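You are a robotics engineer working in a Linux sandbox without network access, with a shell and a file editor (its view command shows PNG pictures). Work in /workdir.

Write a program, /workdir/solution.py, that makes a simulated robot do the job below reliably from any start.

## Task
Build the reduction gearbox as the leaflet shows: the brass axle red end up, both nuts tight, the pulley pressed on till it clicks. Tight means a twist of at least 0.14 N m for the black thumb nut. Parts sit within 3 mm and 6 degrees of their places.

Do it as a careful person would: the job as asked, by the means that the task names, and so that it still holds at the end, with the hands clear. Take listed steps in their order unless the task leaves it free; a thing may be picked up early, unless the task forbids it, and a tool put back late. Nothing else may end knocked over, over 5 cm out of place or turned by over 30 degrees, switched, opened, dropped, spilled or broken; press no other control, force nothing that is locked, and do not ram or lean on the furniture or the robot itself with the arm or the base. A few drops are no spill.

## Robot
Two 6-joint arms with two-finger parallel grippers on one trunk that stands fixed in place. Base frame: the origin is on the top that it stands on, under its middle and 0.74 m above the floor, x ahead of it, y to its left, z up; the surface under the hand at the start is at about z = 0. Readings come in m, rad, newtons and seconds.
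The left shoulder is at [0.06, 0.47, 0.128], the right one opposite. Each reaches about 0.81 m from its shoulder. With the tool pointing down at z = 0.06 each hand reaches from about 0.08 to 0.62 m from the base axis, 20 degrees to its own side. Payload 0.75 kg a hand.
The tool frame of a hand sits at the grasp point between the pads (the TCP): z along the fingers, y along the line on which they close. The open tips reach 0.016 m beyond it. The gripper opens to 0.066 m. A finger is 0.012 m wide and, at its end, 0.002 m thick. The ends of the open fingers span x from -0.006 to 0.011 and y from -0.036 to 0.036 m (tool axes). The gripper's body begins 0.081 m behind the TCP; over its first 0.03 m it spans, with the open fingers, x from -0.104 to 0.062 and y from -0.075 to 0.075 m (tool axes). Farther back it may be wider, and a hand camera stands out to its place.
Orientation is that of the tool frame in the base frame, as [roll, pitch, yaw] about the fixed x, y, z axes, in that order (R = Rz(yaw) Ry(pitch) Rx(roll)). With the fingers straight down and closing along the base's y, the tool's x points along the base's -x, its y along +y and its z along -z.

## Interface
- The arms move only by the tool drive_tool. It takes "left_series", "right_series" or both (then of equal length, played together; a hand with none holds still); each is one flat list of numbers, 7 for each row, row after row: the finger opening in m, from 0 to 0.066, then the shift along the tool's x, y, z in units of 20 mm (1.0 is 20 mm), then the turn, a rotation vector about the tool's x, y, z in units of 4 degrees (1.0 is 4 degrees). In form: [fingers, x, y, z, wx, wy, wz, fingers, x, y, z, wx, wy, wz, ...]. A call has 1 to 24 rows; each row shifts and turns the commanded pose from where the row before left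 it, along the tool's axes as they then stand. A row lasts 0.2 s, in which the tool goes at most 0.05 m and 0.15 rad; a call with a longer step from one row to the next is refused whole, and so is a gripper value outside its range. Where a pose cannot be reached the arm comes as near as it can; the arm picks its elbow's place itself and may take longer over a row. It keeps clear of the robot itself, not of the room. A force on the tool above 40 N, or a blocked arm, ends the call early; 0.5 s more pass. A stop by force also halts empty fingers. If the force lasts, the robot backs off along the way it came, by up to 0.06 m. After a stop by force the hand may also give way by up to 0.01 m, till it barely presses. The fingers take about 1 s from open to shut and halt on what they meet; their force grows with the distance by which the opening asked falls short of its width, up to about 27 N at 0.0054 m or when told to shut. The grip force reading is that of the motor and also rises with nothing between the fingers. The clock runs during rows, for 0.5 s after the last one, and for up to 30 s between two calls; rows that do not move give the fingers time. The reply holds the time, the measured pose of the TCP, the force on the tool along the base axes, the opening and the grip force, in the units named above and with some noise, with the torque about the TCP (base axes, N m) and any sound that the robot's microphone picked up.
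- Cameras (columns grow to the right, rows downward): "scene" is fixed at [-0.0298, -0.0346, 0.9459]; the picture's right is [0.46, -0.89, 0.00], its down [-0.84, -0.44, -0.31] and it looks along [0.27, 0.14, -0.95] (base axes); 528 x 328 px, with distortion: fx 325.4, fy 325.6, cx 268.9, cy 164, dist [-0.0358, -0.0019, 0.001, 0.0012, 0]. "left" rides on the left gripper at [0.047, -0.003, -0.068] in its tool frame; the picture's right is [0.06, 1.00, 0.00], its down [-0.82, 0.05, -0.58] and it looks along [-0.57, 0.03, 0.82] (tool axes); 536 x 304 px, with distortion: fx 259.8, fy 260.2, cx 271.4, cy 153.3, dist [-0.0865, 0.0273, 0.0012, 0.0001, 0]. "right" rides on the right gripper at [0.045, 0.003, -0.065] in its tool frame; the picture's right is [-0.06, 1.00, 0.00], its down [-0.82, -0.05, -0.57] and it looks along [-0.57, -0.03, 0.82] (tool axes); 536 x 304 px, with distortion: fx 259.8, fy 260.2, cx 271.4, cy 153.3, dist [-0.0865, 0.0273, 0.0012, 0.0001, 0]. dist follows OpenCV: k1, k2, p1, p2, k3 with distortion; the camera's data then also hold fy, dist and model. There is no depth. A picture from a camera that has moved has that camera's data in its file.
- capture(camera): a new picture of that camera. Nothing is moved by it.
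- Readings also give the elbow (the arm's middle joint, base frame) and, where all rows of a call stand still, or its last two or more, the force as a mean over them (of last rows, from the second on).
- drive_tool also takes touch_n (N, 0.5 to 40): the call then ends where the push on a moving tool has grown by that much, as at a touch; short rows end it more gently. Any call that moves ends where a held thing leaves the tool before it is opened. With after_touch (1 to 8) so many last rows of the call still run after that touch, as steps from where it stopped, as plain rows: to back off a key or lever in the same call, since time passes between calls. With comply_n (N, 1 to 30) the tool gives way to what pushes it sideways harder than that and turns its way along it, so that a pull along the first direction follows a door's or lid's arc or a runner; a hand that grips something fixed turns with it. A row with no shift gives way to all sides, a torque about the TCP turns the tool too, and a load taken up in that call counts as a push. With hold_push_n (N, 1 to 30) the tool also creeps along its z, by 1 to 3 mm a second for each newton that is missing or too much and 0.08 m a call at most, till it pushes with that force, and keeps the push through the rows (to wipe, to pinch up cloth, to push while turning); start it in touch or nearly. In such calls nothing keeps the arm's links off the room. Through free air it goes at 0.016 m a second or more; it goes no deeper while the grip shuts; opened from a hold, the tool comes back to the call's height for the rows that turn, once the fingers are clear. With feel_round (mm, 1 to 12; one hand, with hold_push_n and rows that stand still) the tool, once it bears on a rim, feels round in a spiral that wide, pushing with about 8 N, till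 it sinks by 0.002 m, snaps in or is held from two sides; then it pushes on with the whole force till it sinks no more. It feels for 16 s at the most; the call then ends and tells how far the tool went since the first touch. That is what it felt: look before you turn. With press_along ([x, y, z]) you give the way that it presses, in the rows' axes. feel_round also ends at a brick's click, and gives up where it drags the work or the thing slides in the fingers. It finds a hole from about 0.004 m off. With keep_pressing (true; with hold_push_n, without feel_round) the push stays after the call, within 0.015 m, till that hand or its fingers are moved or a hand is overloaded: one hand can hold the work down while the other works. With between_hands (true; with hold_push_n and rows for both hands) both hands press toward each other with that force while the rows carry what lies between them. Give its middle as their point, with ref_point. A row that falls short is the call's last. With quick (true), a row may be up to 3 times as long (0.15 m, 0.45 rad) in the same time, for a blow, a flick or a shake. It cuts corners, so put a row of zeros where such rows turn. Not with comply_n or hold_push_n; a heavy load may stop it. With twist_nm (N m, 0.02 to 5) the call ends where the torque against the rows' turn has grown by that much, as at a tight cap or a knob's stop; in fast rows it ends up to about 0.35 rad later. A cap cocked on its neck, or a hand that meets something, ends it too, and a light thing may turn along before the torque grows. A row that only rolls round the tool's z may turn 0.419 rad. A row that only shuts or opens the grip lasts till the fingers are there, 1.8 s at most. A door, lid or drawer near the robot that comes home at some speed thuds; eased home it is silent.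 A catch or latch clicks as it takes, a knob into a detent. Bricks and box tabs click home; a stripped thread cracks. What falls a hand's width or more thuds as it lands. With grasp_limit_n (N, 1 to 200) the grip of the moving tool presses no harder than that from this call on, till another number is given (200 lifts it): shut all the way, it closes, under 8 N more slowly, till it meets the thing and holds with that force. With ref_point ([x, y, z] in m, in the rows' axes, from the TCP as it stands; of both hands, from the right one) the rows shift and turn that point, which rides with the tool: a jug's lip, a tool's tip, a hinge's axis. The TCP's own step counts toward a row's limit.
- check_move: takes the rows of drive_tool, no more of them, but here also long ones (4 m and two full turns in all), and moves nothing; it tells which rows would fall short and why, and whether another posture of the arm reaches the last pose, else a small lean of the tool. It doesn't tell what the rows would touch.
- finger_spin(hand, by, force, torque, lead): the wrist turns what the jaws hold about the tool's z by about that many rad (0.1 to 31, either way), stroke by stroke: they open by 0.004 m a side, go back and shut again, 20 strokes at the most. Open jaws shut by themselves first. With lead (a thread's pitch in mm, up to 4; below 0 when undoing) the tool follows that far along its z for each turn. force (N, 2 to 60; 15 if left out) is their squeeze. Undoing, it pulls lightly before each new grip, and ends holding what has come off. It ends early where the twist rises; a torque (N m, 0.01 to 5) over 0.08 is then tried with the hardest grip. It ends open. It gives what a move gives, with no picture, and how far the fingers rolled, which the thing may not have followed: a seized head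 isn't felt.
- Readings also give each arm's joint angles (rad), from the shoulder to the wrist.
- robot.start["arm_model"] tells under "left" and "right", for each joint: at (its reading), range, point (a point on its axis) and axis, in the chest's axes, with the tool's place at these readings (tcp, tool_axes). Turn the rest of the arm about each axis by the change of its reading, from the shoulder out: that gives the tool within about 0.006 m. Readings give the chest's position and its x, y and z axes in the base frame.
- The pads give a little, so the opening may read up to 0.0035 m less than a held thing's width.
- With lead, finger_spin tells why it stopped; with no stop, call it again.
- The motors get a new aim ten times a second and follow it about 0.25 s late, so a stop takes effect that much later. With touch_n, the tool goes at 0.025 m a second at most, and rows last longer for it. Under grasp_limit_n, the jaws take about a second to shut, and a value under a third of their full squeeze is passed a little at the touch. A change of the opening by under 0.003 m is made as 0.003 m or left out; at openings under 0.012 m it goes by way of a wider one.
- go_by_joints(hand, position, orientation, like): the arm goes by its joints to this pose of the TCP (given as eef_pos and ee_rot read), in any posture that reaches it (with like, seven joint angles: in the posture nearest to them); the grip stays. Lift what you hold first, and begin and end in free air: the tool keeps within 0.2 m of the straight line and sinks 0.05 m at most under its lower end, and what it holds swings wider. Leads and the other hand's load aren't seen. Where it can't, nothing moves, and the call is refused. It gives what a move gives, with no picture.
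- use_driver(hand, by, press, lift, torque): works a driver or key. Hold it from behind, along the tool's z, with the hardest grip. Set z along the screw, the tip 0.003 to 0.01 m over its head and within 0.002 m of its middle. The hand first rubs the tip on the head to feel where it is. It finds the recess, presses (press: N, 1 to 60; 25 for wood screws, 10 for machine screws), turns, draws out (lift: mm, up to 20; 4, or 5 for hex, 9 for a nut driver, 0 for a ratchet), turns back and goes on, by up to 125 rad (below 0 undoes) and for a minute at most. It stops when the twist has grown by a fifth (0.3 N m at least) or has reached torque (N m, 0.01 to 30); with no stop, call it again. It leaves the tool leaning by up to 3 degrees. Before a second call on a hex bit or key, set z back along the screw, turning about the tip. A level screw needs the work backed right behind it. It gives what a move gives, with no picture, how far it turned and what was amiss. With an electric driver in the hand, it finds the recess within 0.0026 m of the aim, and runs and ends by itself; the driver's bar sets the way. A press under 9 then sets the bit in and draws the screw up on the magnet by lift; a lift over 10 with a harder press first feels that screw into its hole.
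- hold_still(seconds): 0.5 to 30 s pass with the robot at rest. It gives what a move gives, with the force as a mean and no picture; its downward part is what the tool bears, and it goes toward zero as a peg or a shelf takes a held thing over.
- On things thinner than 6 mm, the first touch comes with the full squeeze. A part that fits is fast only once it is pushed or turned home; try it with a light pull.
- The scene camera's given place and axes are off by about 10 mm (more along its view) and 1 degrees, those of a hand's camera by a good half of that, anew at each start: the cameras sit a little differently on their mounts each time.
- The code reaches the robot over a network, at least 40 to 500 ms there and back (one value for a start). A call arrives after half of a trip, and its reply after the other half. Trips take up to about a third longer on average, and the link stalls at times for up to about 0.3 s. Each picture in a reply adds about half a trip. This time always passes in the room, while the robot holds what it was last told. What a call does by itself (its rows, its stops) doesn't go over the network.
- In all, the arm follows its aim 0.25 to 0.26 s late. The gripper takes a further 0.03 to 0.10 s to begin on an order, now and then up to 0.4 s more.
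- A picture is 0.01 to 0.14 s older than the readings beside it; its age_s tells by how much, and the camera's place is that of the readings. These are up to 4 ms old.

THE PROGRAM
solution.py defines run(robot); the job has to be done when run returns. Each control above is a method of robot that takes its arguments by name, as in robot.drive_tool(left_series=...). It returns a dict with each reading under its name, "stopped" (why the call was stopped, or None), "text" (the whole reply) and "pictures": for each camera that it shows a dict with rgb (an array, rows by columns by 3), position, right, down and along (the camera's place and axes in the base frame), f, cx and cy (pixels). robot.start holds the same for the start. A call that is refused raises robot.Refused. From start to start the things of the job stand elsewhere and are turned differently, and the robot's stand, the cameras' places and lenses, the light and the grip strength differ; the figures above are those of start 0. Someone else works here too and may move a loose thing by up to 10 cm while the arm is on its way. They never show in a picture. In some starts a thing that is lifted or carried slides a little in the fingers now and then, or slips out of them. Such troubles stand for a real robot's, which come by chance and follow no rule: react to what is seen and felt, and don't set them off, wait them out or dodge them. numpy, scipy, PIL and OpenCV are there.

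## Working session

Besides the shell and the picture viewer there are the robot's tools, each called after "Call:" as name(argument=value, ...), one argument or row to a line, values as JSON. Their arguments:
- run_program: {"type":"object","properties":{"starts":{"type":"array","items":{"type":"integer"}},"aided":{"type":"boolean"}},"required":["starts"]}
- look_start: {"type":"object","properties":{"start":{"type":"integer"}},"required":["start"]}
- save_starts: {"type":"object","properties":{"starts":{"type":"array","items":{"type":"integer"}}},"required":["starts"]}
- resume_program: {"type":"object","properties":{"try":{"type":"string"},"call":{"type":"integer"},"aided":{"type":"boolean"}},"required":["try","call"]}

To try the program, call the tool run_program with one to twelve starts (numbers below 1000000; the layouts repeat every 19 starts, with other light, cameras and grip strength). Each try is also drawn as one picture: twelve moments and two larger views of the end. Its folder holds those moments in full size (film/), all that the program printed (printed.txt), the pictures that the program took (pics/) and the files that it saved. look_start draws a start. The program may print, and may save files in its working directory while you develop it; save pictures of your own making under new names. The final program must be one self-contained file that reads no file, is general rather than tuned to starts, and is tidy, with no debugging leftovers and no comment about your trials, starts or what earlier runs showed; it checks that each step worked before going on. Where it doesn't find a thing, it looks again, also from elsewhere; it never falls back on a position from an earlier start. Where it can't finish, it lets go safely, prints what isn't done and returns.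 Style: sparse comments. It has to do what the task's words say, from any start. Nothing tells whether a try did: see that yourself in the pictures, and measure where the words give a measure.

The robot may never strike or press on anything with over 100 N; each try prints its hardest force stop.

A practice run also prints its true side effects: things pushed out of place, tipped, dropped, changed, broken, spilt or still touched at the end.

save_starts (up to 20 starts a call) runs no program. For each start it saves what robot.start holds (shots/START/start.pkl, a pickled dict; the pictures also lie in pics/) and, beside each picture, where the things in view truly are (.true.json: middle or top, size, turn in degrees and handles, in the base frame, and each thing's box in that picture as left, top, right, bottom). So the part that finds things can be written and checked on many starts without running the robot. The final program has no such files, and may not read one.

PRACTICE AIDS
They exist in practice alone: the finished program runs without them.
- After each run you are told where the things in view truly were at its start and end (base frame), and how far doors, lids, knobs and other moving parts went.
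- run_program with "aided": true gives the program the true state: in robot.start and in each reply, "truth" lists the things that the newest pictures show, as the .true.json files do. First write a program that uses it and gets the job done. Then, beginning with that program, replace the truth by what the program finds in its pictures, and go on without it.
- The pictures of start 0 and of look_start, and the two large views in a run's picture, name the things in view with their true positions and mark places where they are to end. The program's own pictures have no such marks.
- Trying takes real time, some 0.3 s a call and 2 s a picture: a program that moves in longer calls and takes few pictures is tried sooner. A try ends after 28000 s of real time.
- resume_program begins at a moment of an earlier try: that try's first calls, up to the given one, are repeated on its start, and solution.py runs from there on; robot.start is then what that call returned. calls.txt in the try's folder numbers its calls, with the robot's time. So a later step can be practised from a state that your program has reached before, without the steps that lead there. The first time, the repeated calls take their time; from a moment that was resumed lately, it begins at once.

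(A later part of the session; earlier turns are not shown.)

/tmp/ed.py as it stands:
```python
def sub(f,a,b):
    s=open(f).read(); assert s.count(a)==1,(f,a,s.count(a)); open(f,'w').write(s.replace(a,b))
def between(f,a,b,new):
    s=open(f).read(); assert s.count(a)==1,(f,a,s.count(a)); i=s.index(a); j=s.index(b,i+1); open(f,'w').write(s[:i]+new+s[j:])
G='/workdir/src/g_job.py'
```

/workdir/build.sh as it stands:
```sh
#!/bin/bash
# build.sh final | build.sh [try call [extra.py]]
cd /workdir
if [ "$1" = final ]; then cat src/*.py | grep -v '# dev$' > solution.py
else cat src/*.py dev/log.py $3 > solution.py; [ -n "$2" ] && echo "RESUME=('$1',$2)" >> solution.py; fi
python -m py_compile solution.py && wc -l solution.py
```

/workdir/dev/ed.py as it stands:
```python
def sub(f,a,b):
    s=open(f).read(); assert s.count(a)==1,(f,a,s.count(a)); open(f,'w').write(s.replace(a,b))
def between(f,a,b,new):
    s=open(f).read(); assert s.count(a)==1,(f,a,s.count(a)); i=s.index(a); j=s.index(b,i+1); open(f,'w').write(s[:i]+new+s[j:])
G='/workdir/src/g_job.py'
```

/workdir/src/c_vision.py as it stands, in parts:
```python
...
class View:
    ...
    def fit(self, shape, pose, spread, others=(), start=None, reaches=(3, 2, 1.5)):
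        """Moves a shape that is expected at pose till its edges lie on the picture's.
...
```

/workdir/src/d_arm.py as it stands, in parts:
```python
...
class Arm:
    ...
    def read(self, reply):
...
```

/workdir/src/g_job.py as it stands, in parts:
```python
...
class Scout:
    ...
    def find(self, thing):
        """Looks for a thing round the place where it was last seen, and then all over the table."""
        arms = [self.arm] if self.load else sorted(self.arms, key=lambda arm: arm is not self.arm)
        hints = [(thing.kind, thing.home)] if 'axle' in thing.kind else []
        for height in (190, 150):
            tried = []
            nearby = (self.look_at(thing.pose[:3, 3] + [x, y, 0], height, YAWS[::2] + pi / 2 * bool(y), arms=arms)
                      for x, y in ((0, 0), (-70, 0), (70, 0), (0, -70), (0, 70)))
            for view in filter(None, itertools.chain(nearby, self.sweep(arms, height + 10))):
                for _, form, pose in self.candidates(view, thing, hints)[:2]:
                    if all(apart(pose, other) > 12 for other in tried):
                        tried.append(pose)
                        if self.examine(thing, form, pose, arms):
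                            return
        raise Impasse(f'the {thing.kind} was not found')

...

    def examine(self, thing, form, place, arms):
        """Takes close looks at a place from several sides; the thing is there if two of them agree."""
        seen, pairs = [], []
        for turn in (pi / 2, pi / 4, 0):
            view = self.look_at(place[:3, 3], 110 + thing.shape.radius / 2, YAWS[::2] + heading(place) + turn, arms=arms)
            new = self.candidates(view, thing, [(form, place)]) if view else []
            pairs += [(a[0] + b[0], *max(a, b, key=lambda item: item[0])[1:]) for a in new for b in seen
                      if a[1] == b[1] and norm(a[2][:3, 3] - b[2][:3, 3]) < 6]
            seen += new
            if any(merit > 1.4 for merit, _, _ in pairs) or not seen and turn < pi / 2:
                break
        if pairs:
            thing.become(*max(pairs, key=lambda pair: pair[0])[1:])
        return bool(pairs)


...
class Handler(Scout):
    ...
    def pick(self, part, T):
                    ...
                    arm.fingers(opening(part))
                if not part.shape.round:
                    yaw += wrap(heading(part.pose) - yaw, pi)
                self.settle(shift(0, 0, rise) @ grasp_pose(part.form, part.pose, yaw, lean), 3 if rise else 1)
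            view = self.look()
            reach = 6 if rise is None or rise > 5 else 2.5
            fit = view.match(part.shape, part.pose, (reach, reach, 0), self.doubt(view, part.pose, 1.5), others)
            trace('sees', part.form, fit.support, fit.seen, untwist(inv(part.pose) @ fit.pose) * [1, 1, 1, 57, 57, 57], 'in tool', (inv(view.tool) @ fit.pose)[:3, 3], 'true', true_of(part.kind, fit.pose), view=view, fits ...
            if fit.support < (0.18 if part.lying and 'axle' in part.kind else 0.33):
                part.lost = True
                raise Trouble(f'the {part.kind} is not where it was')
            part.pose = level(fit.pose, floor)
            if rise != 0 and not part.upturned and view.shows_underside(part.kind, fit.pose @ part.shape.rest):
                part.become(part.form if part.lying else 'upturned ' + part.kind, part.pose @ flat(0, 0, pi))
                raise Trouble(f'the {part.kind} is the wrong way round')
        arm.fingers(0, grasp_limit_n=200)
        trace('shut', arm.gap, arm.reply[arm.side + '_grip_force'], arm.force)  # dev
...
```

```bash
cd /workdir && cat runs/03[13]_start*/printed.txt | grep -E 'sees (white|yellow|green) gear' | awk '{z=$0; sub(/.*in tool \[/,"",z); sub(/\].*/,"",z); n=split(z,a," "); print $3, (a[n]>100?"far":"near"), $5}' | sort -k1,2 -k3n | awk '{k=$1" "$2; if(c[k]++<4) s[k]=s[k]" "$3} END{for(k in s) print k, c[k], s[k]}'; cat src/d_arm.py
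```

```text
white far 20  0.36 0.37 0.38 0.39
green near 51  0.51 0.63 0.63 0.63
green far 17  0.35 0.36 0.38 0.41
yellow near 52  0.03 0.90 0.92 0.93
yellow far 18  0.40 0.41 0.41 0.41
white near 56  0.02 0.07 0.87 0.91

# ---------------------------------------------------------------- arms

JOINTS = [0, 1, 3, 4, 5, 6]
FINE = [1, 3, 4, 5]
OPEN = 66.


class Arm:
    """One arm. Joint values q are the motors' readings; pose(q) is where the tool truly is."""

    def __init__(self, robot, side):
        self.robot, self.side = robot, side
        start = robot.start
        model = start['arm_model'][side]
        points = np.array(model['point']) * 1000
        self.shoulder = points[1] + np.array(start['chest position']) * 1000
        upper = points[3] - points[1]
        self.upper, self.fore = norm(upper), norm(points[5] - points[3])
        self.hand = norm(np.array(model['tcp']) * 1000 - points[5])
        self.bend = asin(np.cross(model['axis'][1], UP) @ upper / self.upper) - model['at'][1]
        self.mirror = np.sign(model['axis'][0][2])
        self.signs = np.array([self.mirror, 1, 1, self.mirror, 1, self.mirror])
        self.low, self.high = np.array(model['range'])[JOINTS].T
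        self.errors, self.offset = np.zeros(len(ERROR_PRIOR)), np.eye(4)
        self.band, self.sag = np.ones(6), np.zeros(6)
        self.grip, self.heard = OPEN, ''
        self.read(start)
        self.aim = self.q.copy()
        self.told_mount = inv(self.chain(self.q)[0]) @ camera_pose(start['pictures'][side])
        self.mount = self.told_mount

    def chain(self, q):
        """The tool's frame, and each joint's axis and a point on it."""
        R1 = rot(0, 0, q[0])
        elbow = self.shoulder + R1 @ [sin(q[1] + self.bend), 0, cos(q[1] + self.bend)] * self.upper
        R3 = R1 @ rot(0, q[1] + q[2] - pi / 2, 0)
        wrist = elbow + R3[:, 0] * self.fore
        R4 = R3 @ rot(q[3], 0, 0)
        R = R4 @ rot(0, q[4] + pi / 2, 0) @ rot(0, 0, q[5])
        axes = np.array([UP, R1[:, 1], R1[:, 1], R3[:, 0], R4[:, 1], R[:, 2]])
        points = np.array([self.shoulder, self.shoulder, elbow, wrist, wrist, wrist])
        return frame(R, wrist + R[:, 2] * self.hand), axes, points

    def solve(self, T):
        d = T[:3, 3] - T[:3, 2] * self.hand - self.shoulder
        span = min(norm(d), self.upper + self.fore - 0.01)
        inner = acos((self.upper ** 2 + span ** 2 - self.fore ** 2) / (2 * self.upper * span))
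        outer = acos((span ** 2 - self.upper ** 2 - self.fore ** 2) / (2 * self.upper * self.fore))
        q = [atan2(d[1], d[0]), atan2(hypot(d[0], d[1]), d[2]) - inner - self.bend, outer + self.bend]
        W = (rot(0, 0, q[0]) @ rot(0, q[1] + q[2] - pi / 2, 0)).T @ T[:3, :3] @ rot(0, -pi / 2, 0)
        return np.array(q + [atan2(W[1, 0], -W[2, 0]), acos(np.clip(W[0, 0], -1, 1)), atan2(W[0, 1], W[0, 2])])

    def jacobian(self, q, point=None):
        T, axes, points = self.chain(q)
        point = T[:3, 3] if point is None else point
        return np.vstack([np.cross(axes, point - points).T, axes.T])

    def load(self, q):
        """The lever, in dm, of the hand's weight about each joint."""
        T, axes, points = self.chain(q)
        return (np.cross(apply(T, HAND_MASS) - points, -UP) * axes).sum(1) / 100

    def error_terms(self, q):
        """How zero offsets, give under the arm's weight and play turn each joint."""
        load = self.load(q)
        return np.hstack([np.eye(6), np.diag(load - [0, 4.5, 2.8, 0, 0, 0])[:, 1:5],
                          np.diag(np.tanh(load * 15))[:, 3:5]])

    def wobble(self, q):
        """Covariance of the hand's twist in the room that no calibration explains."""
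        J, A = self.jacobian(q, np.zeros(3)), adjoint(self.chain(q)[0])
        return J @ np.diag(JOINT_WOBBLE ** 2) @ J.T + A @ spread_of(.25, .25, .25, .05, .05, .05) @ A.T

    def links(self, q):
        return q + self.error_terms(q) @ self.errors

    def pose(self, q=None):
        return self.chain(self.links(self.q if q is None else q))[0] @ self.offset

    def joints(self, T):
        q = self.solve(T @ inv(self.offset))
        return q - self.error_terms(q - self.errors[:6]) @ self.errors

    def read(self, reply):
        side = self.side
        self.reply = reply
        q = np.array(reply[side + '_joint angles'])[JOINTS] * self.signs
        J, miss = self.jacobian(q)[:3], np.array(reply[side + '_eef_pos']) * 1000 - self.chain(q)[0][:3, 3]
        self.q = q + J.T @ np.linalg.solve(J @ J.T + np.eye(3) * 150 ** 2, miss)
        self.gap = reply[side + '_finger_gap'] * 1000
        self.heard += reply.get('heard', '')
        self.force = np.array(reply.get(side + '_mean force', reply[side + '_wrist_force']))

    def rows(self, aims):
        series, last = [], self.chain(self.aim)[0]
        for aim in aims:
            T = self.chain(aim)[0]
            step = untwist(inv(last) @ T)
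            series += [self.grip / 1000, *(step[:3] / 20), *(step[3:] / radians(4))]
            last = T
        return {self.side + '_series': [float(value) for value in series]}

    def send(self, aims, **options):
        """Plays a list of joint aims, one row each, and tells whether it got to the end."""
        for first in range(0, len(aims), 24):
            batch = aims[first:first + 24]
            self.read(self.robot.drive_tool(**self.rows(batch), **options))
            stopped, short = self.reply['stopped'] or '', 'out of reach' in self.reply['text']
            self.aim = self.q.copy() if stopped or short else batch[-1]
            if 'left the tool' in stopped:
                raise Trouble('the part slipped out of the fingers')
            if short:
                raise Trouble(f'the {self.side} hand fell short of its aim')
            if stopped:
                return False
        return True

    def cramped(self, T):
        """Whether the hand is so near the robot's body that the robot may not take it there."""
        return norm(apply(T, [0, 0, -90]) - [*self.shoulder[:2], 100]) < 200 or norm(T[:2, 3]) < 125

    def admits(self, T, spare):
        """Asks the robot whether the hand can come down to T, with some room to spare."""
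        body = min(self.shoulder[:2], np.zeros(2), key=lambda centre: norm(centre - T[:2, 3])) - T[:2, 3]
        T = shift(*body * spare / norm(body), 0) @ T
        start, end = (frame(M[:3, :3], (*M[:2, 3], 200)) for M in (self.pose(), T))
        path = [self.joints(start), *self.line(end, 40, self.joints(start))[::-6][::-1], self.joints(T)]
        return 'fall short' not in self.robot.check_move(**self.rows(path))['text']

    def squeeze(self, T):
        """The cost of a pose's nearness to the robot's body."""
        for spare, cost in ((0, np.inf), (4, 4), (8, 1.5)):
            if self.cramped(T) and not self.admits(T, spare):
                return cost
        return 0

    def lead(self, q, way):
        """The aim that brings the joints to q against their sag and friction, when they come that way."""
        load = abs(self.load(q))
        sag = SAG + SAG_BY_LOAD * load + self.sag
        return q - sag + way * self.band * (FRICTION + FRICTION_BY_LOAD * load)

    def ways(self, path):
        """For each point of a joint path, the way that each joint last went; 0 for one that has stayed."""
        last, way = self.q, np.zeros(6)
        for q in path:
            moves = abs(q - last) > LEAST_MOVE
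            way, last = np.where(moves, np.sign(q - last), way), np.where(moves, q, last)
            yield way

    def track(self, path, learn=True):
        """Follows a joint path. Each aim leads its joint by the friction, and at the end lets off."""
        ways = list(self.ways(path))
        aims = list(map(self.lead, path, ways))
        waits = 2 if len(path) > 1 and abs(path[-1] - path[-2]).max() > 0.02 else 1
        done = self.send(self.spaced(aims + aims[-1:] * waits + [self.lead(path[-1], 0)]))
        if done and learn:
            miss = np.clip(self.q - path[-1], -0.008, 0.008) * abs(ways[-1])
            self.sag += 0.5 * miss
            self.band = np.clip(self.band - 0.15 * miss * ways[-1] / (FRICTION + 3 * FRICTION_BY_LOAD), 0.4, 2)
        return done

    def nudged(self, q, T, point):
        """Joint values near q that put a point of the tool where T has it, by the shoulder's pitch and the wrist."""
        q = q.copy()
        for _ in range(3):
            P = self.pose(q)
            miss = np.r_[apply(T, point) - apply(P, point), rotvec(T[:3, :3] @ P[:3, :3].T)[2]]
            q[FINE] += np.linalg.solve(self.jacobian(q, apply(P, point))[np.ix_([0, 1, 2, 5], FINE)], miss)
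        return q

    def finely(self, T, point, tilt=1.):
        """Joint values for a small move. The base and the elbow stick and jerk, so they stay up to that tilt."""
        q = self.nudged(self.q, T, point)
        return q if norm(untwist(inv(T) @ self.pose(q))[3:]) < radians(tilt) else self.joints(T)

    def press(self, poses, point, force):
        """Leads the tool through poses that lie close together, while a point of it bears down with a force."""
        path = [self.finely(poses[0], point, 1.8)]
        for T in poses[1:]:
            path.append(self.nudged(path[-1], T, point))
        give = -self.jacobian(path[0], apply(poses[0], point))[2] * force / STIFFNESS
        aims = [self.lead(q, np.r_[way[0], np.sign(give[1]), way[2:]]) + give for q, way in zip(path, self.ways(path))]
        return self.send(self.spaced(aims + aims[-1:] * 2))

    def ease(self):
        """Stops pressing, and stays."""
        self.send(self.spaced([self.lead(self.q, 0)]))

    def spaced(self, aims):
        out, last = [], self.aim
        for aim in aims:
            step = untwist(inv(self.chain(last)[0]) @ self.chain(aim)[0])
            n = int(max(norm(step[:3]) / 42, norm(step[3:]) / 0.135, abs(aim - last).max() / 0.2)) + 1
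            out += [last + (aim - last) * (i + 1) / n for i in range(n)]
            last = aim
        return out

    def line(self, T, step, start=None, bow=0.):
        """Joint path on which the tool turns evenly and goes straight, or in a bow away from the robot."""
        q0, q1 = self.q if start is None else start, self.joints(T)
        A, B = self.chain(q0)[0], self.chain(q1)[0]
        spin = q1[5] - q0[5]
        n = int(max((norm(B[:3, 3] - A[:3, 3]) + bow) / step, abs(q1 - q0).max() / 0.13)) + 1
        path = []
        for t in np.arange(1, n + 1) / n:
            z = A[:3, 2] * (1 - t) + B[:3, 2] * t
            z /= norm(z)
            y = np.cross(z, [1, 0, 0])
            y /= norm(y)
            place = A[:3, 3] * (1 - t) + B[:3, 3] * t + bow * sin(pi * t) * np.array([1, 0, 0.3])
            q = self.solve(frame(np.c_[np.cross(y, z), y, z], place))
            path.append(np.r_[q[:5], q0[5] + spin * t])
        return path

    def go(self, T, step=30., learn=True):
        return self.track(self.line(T, step), learn)

    def look(self):
        return View(self.robot.capture(camera=self.side)['pictures'][self.side], self)

    def polar(self, radius, inward, lean, height):
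        yaw = -radians(inward) * np.sign(self.shoulder[1])
        return frame(tool_down(yaw, radians(lean)), (*self.shoulder[:2] + [radius * cos(yaw), radius * sin(yaw)], height))

    def fingers(self, gap, **options):
        self.grip = gap
        self.send([self.aim], **options)

    def roll(self, angle, pace=0.4, **options):
        """Turns the last joint alone, by pace in each row."""
        n = int(abs(angle) / pace) + 1
        return self.send([self.aim + np.eye(6)[5] * angle * (i + 1) / n for i in range(n)], **options)

    def sync(self):
        """Gives the arm an absolute aim at the place where it stands."""
        aim = self.lead(self.q, 0)
        T = self.chain(aim)[0]
        with suppress(self.robot.Refused):
            self.read(self.robot.go_by_joints(
                hand=self.side, position=(T[:3, 3] / 1000).tolist(),
                orientation=Rotation.from_matrix(T[:3, :3]).as_euler('xyz').tolist(),
                like=np.insert(aim * self.signs, 2, 0).tolist()))
            self.aim = aim


FRICTION, FRICTION_BY_LOAD = np.array([[4, 2, 3.5, 2.5, 3, 4], [0, 2.6, 2, 0, 0, 0]]) / 1000
SAG, SAG_BY_LOAD = np.array([[0, -4, 0, 0, -1, 0], [0, 5, 3.5, 0, 0, 0]]) / 1000
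LEAST_MOVE = np.array([1, 2.5, 1, 1, 1, 1]) / 1000
STIFFNESS = np.array([160, 320, 320, 70, 70, 70]) * 1000.
JOINT_WOBBLE = np.radians([0.07, 0.07, 0.07, 0.2, 0.15, 0.15])
OFFSET_PRIOR = spread_of(0.6, 0.6, 1.5, 0.25, 0.25, 0.25)
HAND_MASS = np.array([-10., 0., -110.])
ERROR_PRIOR = np.radians([0.7, 0.7, 0.7, 2.5, 2.5, 3., .1, .1, .5, .5, .2, .2])


def camera_pose(picture):
    U, _, V = np.linalg.svd(np.array([picture['right'], picture['down'], picture['along']]).T)
    return frame(U @ V, np.array(picture['position']) * 1000)
```

```bash
cd /workdir && cat src/a_geo.py src/e_calib.py src/f_world.py
```

```text
"""Builds the reduction gearbox of the leaflet. Lengths are in mm, angles in rad."""
import itertools
from contextlib import suppress
from functools import lru_cache
from math import acos, asin, atan2, cos, hypot, pi, radians, sin
from typing import NamedTuple

import cv2
import numpy as np
from numpy.linalg import norm
from scipy.spatial import ConvexHull
from scipy.spatial.transform import Rotation

UP = np.array([0., 0., 1.])


class Trouble(Exception):
    """Something that did not work, and may be tried again."""


class Impasse(Exception):
    """Something that ends the job."""


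# ---------------------------------------------------------------- geometry

def rot(*vector):
    return cv2.Rodrigues(np.array(vector, float))[0]


def rotvec(R):
    return Rotation.from_matrix(R).as_rotvec()


def frame(R=np.eye(3), p=(0, 0, 0)):
    M = np.eye(4)
    M[:3, :3], M[:3, 3] = R, p
    return M


def shift(*p):
    return frame(p=p)


def flat(x, y, yaw=0., z=0.):
    return frame(rot(0, 0, yaw), (x, y, z))


def inv(M):
    return frame(M[:3, :3].T, -M[:3, :3].T @ M[:3, 3])


def apply(M, points):
    return np.asarray(points, float) @ M[:3, :3].T + M[:3, 3]


def twist(x):
    return frame(rot(*x[3:]), x[:3])


def untwist(M):
    return np.r_[M[:3, 3], rotvec(M[:3, :3])]


def skew(p):
    return np.array([[0, -p[2], p[1]], [p[2], 0, -p[0]], [-p[1], p[0], 0]])


def adjoint(M):
    A = np.zeros((6, 6))
    A[:3, :3] = A[3:, 3:] = M[:3, :3]
    A[:3, 3:] = skew(M[:3, 3]) @ M[:3, :3]
    return A


def wrap(angle, period=2 * pi):
    return (angle + period / 2) % period - period / 2


def heading(M):
    return atan2(M[1, 0] - M[0, 1], M[0, 0] + M[1, 1])


def tool_down(yaw, lean=0.):
    """Fingers down; the hand camera looks toward yaw, and lean swings the tips that way."""
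    return rot(0, 0, yaw) @ rot(0, pi - lean, 0)


def grid(*axes):
    return np.stack(np.meshgrid(*axes, indexing='ij'), -1).reshape(-1, len(axes)).astype(float)



# ---------------------------------------------------------------- calibration

def calibrate(sightings, rounds=6):
    """Least squares for the arms' errors and the things' places, from (view, thing, fit) triples."""
    views, things = (list(dict.fromkeys(s[k] for s in sightings)) for k in (0, 1))
    arms = list(dict.fromkeys(view.arm for view in views))
    index, total, n = {}, 0, len(ERROR_PRIOR)
    for items, size in ((arms, n + 6), (views, 6), (things, 3)):
        for item in items:
            index[item], total = np.arange(total, total + size), total + size
    wobbles = {view: np.zeros(6) for view in views}
    floor = spread_of(0.2, 0.2, 0.4, 0.5, 0.5, 0.1)
    for turn in range(rounds):
        H, g = np.eye(total) * 1e-6, np.zeros(total)

        def add(columns, J, weight, miss):
            H[np.ix_(columns, columns)] += J.T @ weight @ J
            g[columns] += J.T @ weight @ miss

        for arm in arms:
            add(index[arm][:n], np.eye(n), np.diag(ERROR_PRIOR ** -2), arm.errors)
            add(index[arm][n:], np.eye(6), np.linalg.inv(OFFSET_PRIOR), untwist(arm.offset))
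        for view in views:
            weight, miss = np.linalg.inv(view.arm.wobble(view.q)), wobbles[view]
            add(index[view], np.eye(6), weight / (1 + miss @ weight @ miss / 30), miss)
        for view, thing, fit in sightings:
            arm = view.arm
            tool = arm.pose(view.q)
            camera = twist(wobbles[view]) @ tool @ arm.mount
            pose, weight = thing.pose, np.linalg.solve(np.eye(6) + fit.information @ floor, fit.information)
            if thing.shape.round:
                pose = frame(rot(0, 0, heading(camera @ fit.relative)), pose[:3, 3])
                weight = weight - np.outer(weight[5], weight[5]) / (weight[5, 5] + 1e-6)
            miss = untwist(inv(camera @ fit.relative) @ pose) - fit.pull
            by_camera = np.hstack([arm.jacobian(arm.links(view.q), np.zeros(3)) @ arm.error_terms(view.q),
                                   adjoint(tool), np.eye(6)])
            by_thing = adjoint(inv(pose) @ thing.pose)[:, [0, 1, 5]]
            tolerance = 20 * 10 ** max(0, 3 - turn)
            add(np.r_[index[arm], index[view], index[thing]], np.hstack([-adjoint(inv(pose)) @ by_camera, by_thing]),
                weight / (1 + miss @ weight @ miss / tolerance), miss)
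        step = -np.linalg.solve(H, g)
        for arm in arms:
            arm.errors = arm.errors + step[index[arm][:n]]
            arm.offset = arm.offset @ twist(step[index[arm][n:]])
        for view in views:
            wobbles[view] += step[index[view]]
        for thing in things:
            x, y, yaw = step[index[thing]]
            thing.pose = thing.pose @ flat(x, y, 0 if thing.shape.round else yaw)
    return wobbles


# ---------------------------------------------------------------- the table

# Survey poses round a shoulder: radius, degrees toward the other arm, degrees of lean.
SURVEY = [(150, -10, -18), (205, 35, -27), (205, 80, -27), (300, 85, -10), (300, 57, -10), (300, 28, -10),
          (300, 0, -10), (420, 15, 0), (450, 35, 0), (500, 52, 5), (470, 68, 0)]
LOOSE = {'rack': 1, 'green gear': 1, 'yellow gear': 1, 'pulley': 1, 'white gear': 1, 'thumb nut': 2, 'short collar': 1,
         'long collar': 1, 'motor': 1}
REST_HEIGHT, BED_HEIGHT = 12., 22.
ON_TABLE = spread_of(4, 4, 0.1, 0.1, 0.1, 4)


def own_axes(spread, pose, axes=np.eye(4)):
    """A twist's covariance, given along axes, in the frame of pose."""
    A = adjoint(inv(pose) @ axes)
    return A @ spread @ A.T


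def level(pose, floor):
    return flat(*pose[:2, 3], heading(pose), floor)


def apart(a, b):
    return norm(a[:2, 3] - b[:2, 3])


def sight(view, shape, floor=0., doubt=1., others=(), most=3):
    """Likely places of a shape in a picture, the best first, as (merit, fit).

    doubt tells how many times worse than a calibrated one the camera's pose is known.
    """
    found = []
    proposals = view.proposals(shape, floor, view.eye + 200 * view.camera[:3, 2], 300, most, others)
    if shape.radius > 40 and len(shape.paint) == 1:
        proposals += [(colour, pose @ flat(0, 0, pi)) for colour, pose in proposals]
    for colour, pose in proposals:
        if view.outline(shape, pose, others)[1] < (0.7 if shape.round else 0.35):
            continue
        spread = ON_TABLE + own_axes(spread_of(1.5, 1.5, 1.5, 0.3, 0.3, 0.3), pose, view.camera) * doubt ** 2
        fit = view.match(shape, pose, (5, 5, 0), spread, others)
        if shape.radius > 40:
            fit = view.fit(shape, pose, spread, others, fit.pose, (8, 6, 4, 3, 2, 1.5) if doubt > 2 else (3, 2, 1.5))
        if fit.seen > (0.8 if shape.round else 0.4):
            found.append((fit.support * min(1., 0.5 + 0.7 * colour), fit))
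    return sorted(found, key=lambda pair: -pair[0])


def gather(views, kind, floor, doubt, least, taken=()):
    """Groups the sightings of a kind by place. Gives (thing, sightings), the best attested first."""
    groups, tolerance = [], 10 * doubt
    found = [(merit, view, fit) for view in views for merit, fit in sight(view, SHAPES[kind], floor, doubt)]
    for merit, view, fit in sorted(found, key=lambda item: -item[0]):
        pose = level(fit.pose, floor)
        if merit < least or any(thing.covers(pose) for thing in taken):
            continue
        for group in groups:
            thing = group[1]
            if apart(thing.pose, pose) < tolerance and (thing.shape.round or abs(heading(inv(pose) @ thing.pose)) < 0.3):
                break
        else:
            group = [0., Thing(kind, pose), []]
            groups.append(group)
        group[0] += (merit - least + 0.05) * fit.seen
        group[2].append((view, group[1], fit))
    return [group[1:] for group in sorted(groups, key=lambda group: -group[0])]


# ---------------------------------------------------------------- planning

TIP = 18.
TRUNK = Shape(cores=[(0, 52, 0, 110), (0, 18, 0, 900)])
ARM_FOOT = Shape(cores=[(0, 95, 0, 20), (0, 55, 0, 170)])
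REST = Shape(blocks=[(62, 13, 0, REST_HEIGHT)])


def finger_section(z):
    """A finger's back, front and thickness at these places along the tool."""
    return (np.interp(z, [-70, -45, -20, TIP], values)
            for values in ([-30, -24, -15, -4], [30, 27, 16, 10], [40, 33, 20, 2]))


@lru_cache(None)
def hand_points(gap):
    """Points on the fingers, and on the gripper's body with its camera."""
    levels = np.arange(TIP, -70, -6.)
    back, front, thick = finger_section(levels)
    fingers = np.vstack([np.c_[back + (front - back) * u, side * (gap / 2 + thick * v), levels] for side in (-1, 1)
                         for u, v in ((0, 0), (1, 0), (0, .5), (1, .5), (0, 1), (.5, 1), (1, 1))])
    wide = 42 + gap / 2
    body = np.vstack([grid(np.linspace(-104, 62, 12), [-25, 0, 25], [-81, -111, -150]),
                      grid([-30, 0, 30], np.linspace(-wide, wide, 9), [-81, -111]),
                      grid([64], [-21, 0, 21], [-56]), grid([80], [-21, 21], [-75])])
    return fingers, body


def hand_distances(points, gap):
    """How near points in the tool's frame come to the fingers, and to the gripper's body."""
    x, y, z = points[:, 0], abs(points[:, 1]), points[:, 2]
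    back, front, thick = finger_section(z)
    fingers = np.max([back - x, x - front, gap / 2 - y, y - gap / 2 - thick, z - TIP], 0)
    body = np.min([np.max([abs(x - middle) - length, y - width, z - end], 0) for middle, length, width, end
                   in ((-21, 83, 25, -81), (0, 30, 42 + gap / 2, -81), (55, 10, 21, -56))], 0)
    return fingers.min(), body.min()


class Room:
    """What is known of the things round the robot."""

    def __init__(self, arms):
        self.things, self.mishaps = [], []
        self.fixtures = [(TRUNK, np.eye(4))] + [(ARM_FOOT, flat(*arm.shoulder[:2])) for arm in arms]
        self.leaflet, self.wall = 1000, max(arm.shoulder[1] for arm in arms) + 25

    def furnish(self, bridge):
        """The bridge's rest, the leaflet behind it and the wall on the left keep their places to one another."""
        self.fixtures.append((REST, level(bridge.pose, 0)))
        self.leaflet, self.wall = bridge.pose[0, 3] + 145, max(self.wall, bridge.pose[1, 3] + 545)

    def all(self, kind):
        return [thing for thing in self.things if thing.kind == kind]

    def known(self, *but):
        return [thing for thing in self.things if thing not in but and not thing.lost]

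    def near(self, thing):
        return [other for other in self.known(thing) if apart(other.pose, thing.pose) < 160 + other.shape.radius]

    def clearance(self, points, but=(), fixtures_only=False):
        centre = points.mean(0)
        spread = norm(points - centre, axis=1).max() + 40
        solids = self.fixtures + [(thing.shape, thing.pose) for thing in self.known(*but) if not fixtures_only]
        return min([40.] + [shape.distance(apply(inv(pose), points)).min() for shape, pose in solids
                            if norm(pose[:2, 3] - centre[:2]) < spread + shape.radius
                            and points[:, 2].min() < pose[2, 3] + shape.height + 40])

    def strain(self, arm, T):
        """How awkward a pose is for the arm's joints; infinite where it is out of reach."""
        q = arm.joints(T)
        if q[2] < 0.5 or q[2] > 2.7 or abs(q[3]) > 1.2 or q[4] < 0.4 or (np.minimum(q - arm.low, arm.high - q) < 0.1).any():
            return np.inf
        return ((max(0, 1.15 - q[2]) / 0.35) ** 2 + 0.4 * q[3] ** 2 + 0.03 * q[5] ** 2 + max(0, q[4] - 1.9) * 5
                + arm.cramped(T))

    def margins(self, arm, T, gap, but):
        """The room that is left to the fingers, the gripper's body, the forearm, the elbow and before the leaflet."""
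        fingers, body = (apply(T, points) for points in hand_points(gap))
        corners = np.vstack([apply(thing.pose, thing.shape.points) for thing in self.known(*but)] + [np.zeros(3)])
        near_fingers, near_body = hand_distances(apply(inv(T), corners), gap)
        joints, points = arm.chain(arm.joints(T))[2], np.vstack([fingers, body])
        return np.array([min(self.clearance(fingers, but), near_fingers) - 1,
                         min(self.clearance(body, but), near_body, body[:, 2].min()) - 4,
                         self.clearance(np.linspace(joints[2], joints[3], 12), but, True) - 36, self.wall - joints[2, 1],
                         (self.leaflet + 0.45 * points[:, 2] - points[:, 0])[points[:, 2] < 280].min(initial=999)])

    def risk(self, arm, T, gap, but=()):
        """How near the hand comes to things; infinite where it would touch."""
        margins = self.margins(arm, T, gap, but)
        if margins.min() < 0:
            return np.inf
        return (1 - margins[[0, 1, 4]] / [8, 25, 80]).clip(0) ** 2 @ [3, 3, 28]

    def best_pose(self, arm, poses, gap, but=(), rises=(0.,)):
        """The cheapest of (cost, pose) pairs that the arm reaches freely, also when raised by rises.

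        A pose like one at which something went wrong costs more.
        """
        poses = [(cost + 2 * sum(apart(T, M) < 30 and np.trace(T[:3, :3].T @ M[:3, :3]) > 2.95 for M in self.mishaps), T)
                 for cost, T in poses]
        rated = [(cost + max(self.strain(arm, shift(0, 0, rise) @ T) for rise in (rises[0], rises[-1])), T)
                 for cost, T in poses]
        best = np.inf, None
        for cost, T in sorted(rated, key=lambda pair: pair[0]):
            if cost >= best[0]:
                break
            cost += max(self.risk(arm, shift(0, 0, rise) @ T, gap, but) for rise in rises)
            if cost < best[0] and (cost := cost + arm.squeeze(T)) < best[0]:
                best = cost, T
        return best
```

```bash
cd /workdir && python - <<'EOF'
import re,glob
for f in sorted(glob.glob('runs/0[23]*/printed.txt')):
    if int(f[5:8])<26: continue
    L=open(f).read().split('\n'); cur=[]
    for l in L:
        if ' search ' in l:
            l=l.replace('np.float64','').replace('array','')
            c=re.findall(r"\(\(?([\d.]+)\)?, '([a-z ]+)', \(\[([^\]]+)\]",l)
            cur.append([(float(m),fo,[float(x) for x in p.split(',')]) for m,fo,p in c])
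        elif cur and ('=== plan' in l or '=== deliver' in l):
            last=[c for c in cur[-3:] if c]
            if last:
                top=max((x for c in last for x in c),key=lambda x:x[0])
                ms=[max([m for m,fo,p in c if fo==top[1] and abs(p[0]-top[2][0])+abs(p[1]-top[2][1])<10] or [0]) for c in cur[-3:]]
                print(f[5:17],len(cur),top[1],top[2][:2],ms)
            cur=[]
EOF
```

```text
026_start2/p 4 motor [175.0, 423.0] [0.61, 0.7, 0.65]
026_start2/p 4 motor [175.0, 423.0] [0.62, 0.68, 0.61]
026_start2/p 4 motor [174.0, 423.0] [0.69, 0.6, 0.58]
028_start0/p 4 lying steel axle [149.0, -103.0] [0, 0, 0.68]
028_start0/p 7 lying steel axle [160.0, -109.0] [0, 0, 0.7]
028_start0/p 5 green gear [188.0, 158.0] [0.53, 0.58, 0.66]
028_start0/p 13 bed [195.0, -82.0] [0.59, 0.51, 0.62]
028_start9/p 3 yellow gear [48.0, 130.0] [0.82, 0.75, 0.73]
028_start9/p 22 bed [211.0, 90.0] [0.56, 0.59, 0.6]
031_start11/ 3 yellow gear [497.0, 10.0] [0.81, 0.76, 0.74]
031_start5/p 4 lying steel axle [165.0, 301.0] [0, 0.73, 0.7]
031_start5/p 3 lying steel axle [165.0, 301.0] [0.74, 0.77, 0.75]
031_start5/p 3 lying steel axle [165.0, 301.0] [0.74, 0.76, 0.74]
031_start6/p 3 pulley [494.0, 19.0] [0.94, 0.93, 0.93]
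031_start7/p 3 white gear [200.0, 42.0] [0.63, 0.96, 0.98]
033_start32/ 6 thumb nut [155.0, -50.0] [0, 0.71, 0.79]
033_start32/ 3 lying thumb nut [274.0, 128.0] [0.96, 0.94, 0.56]
033_start34/ 59 white gear [204.0, -239.0] [0, 0.42, 0.47]
033_start37/ 3 motor [123.0, 315.0] [0.67, 0.76, 0.76]
035_start32/ 19 thumb nut [156.0, -50.0] [0.79, 0.71, 0.8]
035_start32/ 3 thumb nut [295.0, 150.0] [0.8, 0.89, 0.9]
036_start22/ 4 upturned white gear [294.0, -75.0] [0.48, 0.57, 0.57]
036_start22/ 4 upturned white gear [293.0, -73.0] [0.49, 0.59, 0.48]
036_start22/ 4 upturned white gear [294.0, -78.0] [0.55, 0.5, 0.51]
036_start22/ 4 upturned white gear [295.0, -74.0] [0.46, 0.6, 0.54]
036_start22/ 4 upturned white gear [295.0, -80.0] [0.53, 0.54, 0.52]
036_start22/ 4 upturned white gear [298.0, -75.0] [0.53, 0.5, 0.5]
036_start22/ 4 upturned white gear [297.0, -76.0] [0.5, 0.52, 0.47]
036_start22/ 4 upturned white gear [297.0, -75.0] [0.51, 0.6, 0.47]
036_start22/ 4 upturned white gear [296.0, -74.0] [0.51, 0.45, 0.49]
036_start22/ 4 upturned white gear [298.0, -72.0] [0.5, 0.53, 0.52]
036_start22/ 4 upturned white gear [301.0, -74.0] [0.5, 0.51, 0.49]
036_start22/ 4 upturned white gear [303.0, -73.0] [0.48, 0.5, 0.47]
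036_start22/ 4 white gear [302.0, -72.0] [0.55, 0.46, 0.43]
036_start22/ 4 upturned white gear [302.0, -73.0] [0.5, 0.71, 0.53]
037_start22/ 3 upturned white gear [291.0, -82.0] [0.63, 0.98, 0.98]
037_start22/ 3 white gear [312.0, -65.0] [0.74, 0.98, 0.98]
037_start22/ 3 yellow gear [298.0, 81.0] [0.84, 0.95, 0.96]
037_start22/ 5 green gear [290.0, 72.0] [0.68, 0.69, 0.68]
038_start22/ 3 pulley [289.0, -27.0] [0.95, 0.89, 0.93]
039_start22/ 3 lying pulley [289.0, -29.0] [0.7, 0.72, 0.85]
```

```bash
cd /workdir && python - <<'EOF'
exec(open('dev/ed.py').read())
sub(G,"        for height in (190, 150):\n            tried = []","        for height, least in ((190, 1.25 * (thing.shape.radius < 40)), (150, 0)):\n            tried = []")
sub(G,"if self.examine(thing, form, pose, arms):","if self.examine(thing, form, pose, arms, least):")
sub(G,"def examine(self, thing, form, place, arms):","def examine(self, thing, form, place, arms, least):")
sub(G,"the thing is there if two of them agree.","the thing is there if two of them agree and are good enough.")
sub(G,"if a[1] == b[1] and norm(a[2][:3, 3] - b[2][:3, 3]) < 6]","if a[1] == b[1] and norm(a[2][:3, 3] - b[2][:3, 3]) < 6 and a[0] + b[0] > least]")
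sub(G,"""            if fit.support < (0.18 if part.lying and 'axle' in part.kind else 0.33):""","""            if fit.support < (0.42 if 'gear' in part.kind else 0.18 if part.lying and 'axle' in part.kind else 0.33):""")
sub(G,'"""Looks for a thing round the place where it was last seen, and then all over the table."""','"""Looks for a thing round the place where it was last seen, then all over the table, and then again less strictly."""')
EOF
./build.sh && cp -r src dev/src_041 && cat dev/tb.sh
```

```text
2203 solution.py
#!/bin/bash
# first troubles of each start of a run
for d in /workdir/runs/$1_start*; do echo "== $(basename $d)"; grep -E "TROUBLE|GAVE UP|ALL DONE|Error|heard: [^s]" $d/printed.txt | cut -c1-${3:-150} | head -${2:-4}; done
```

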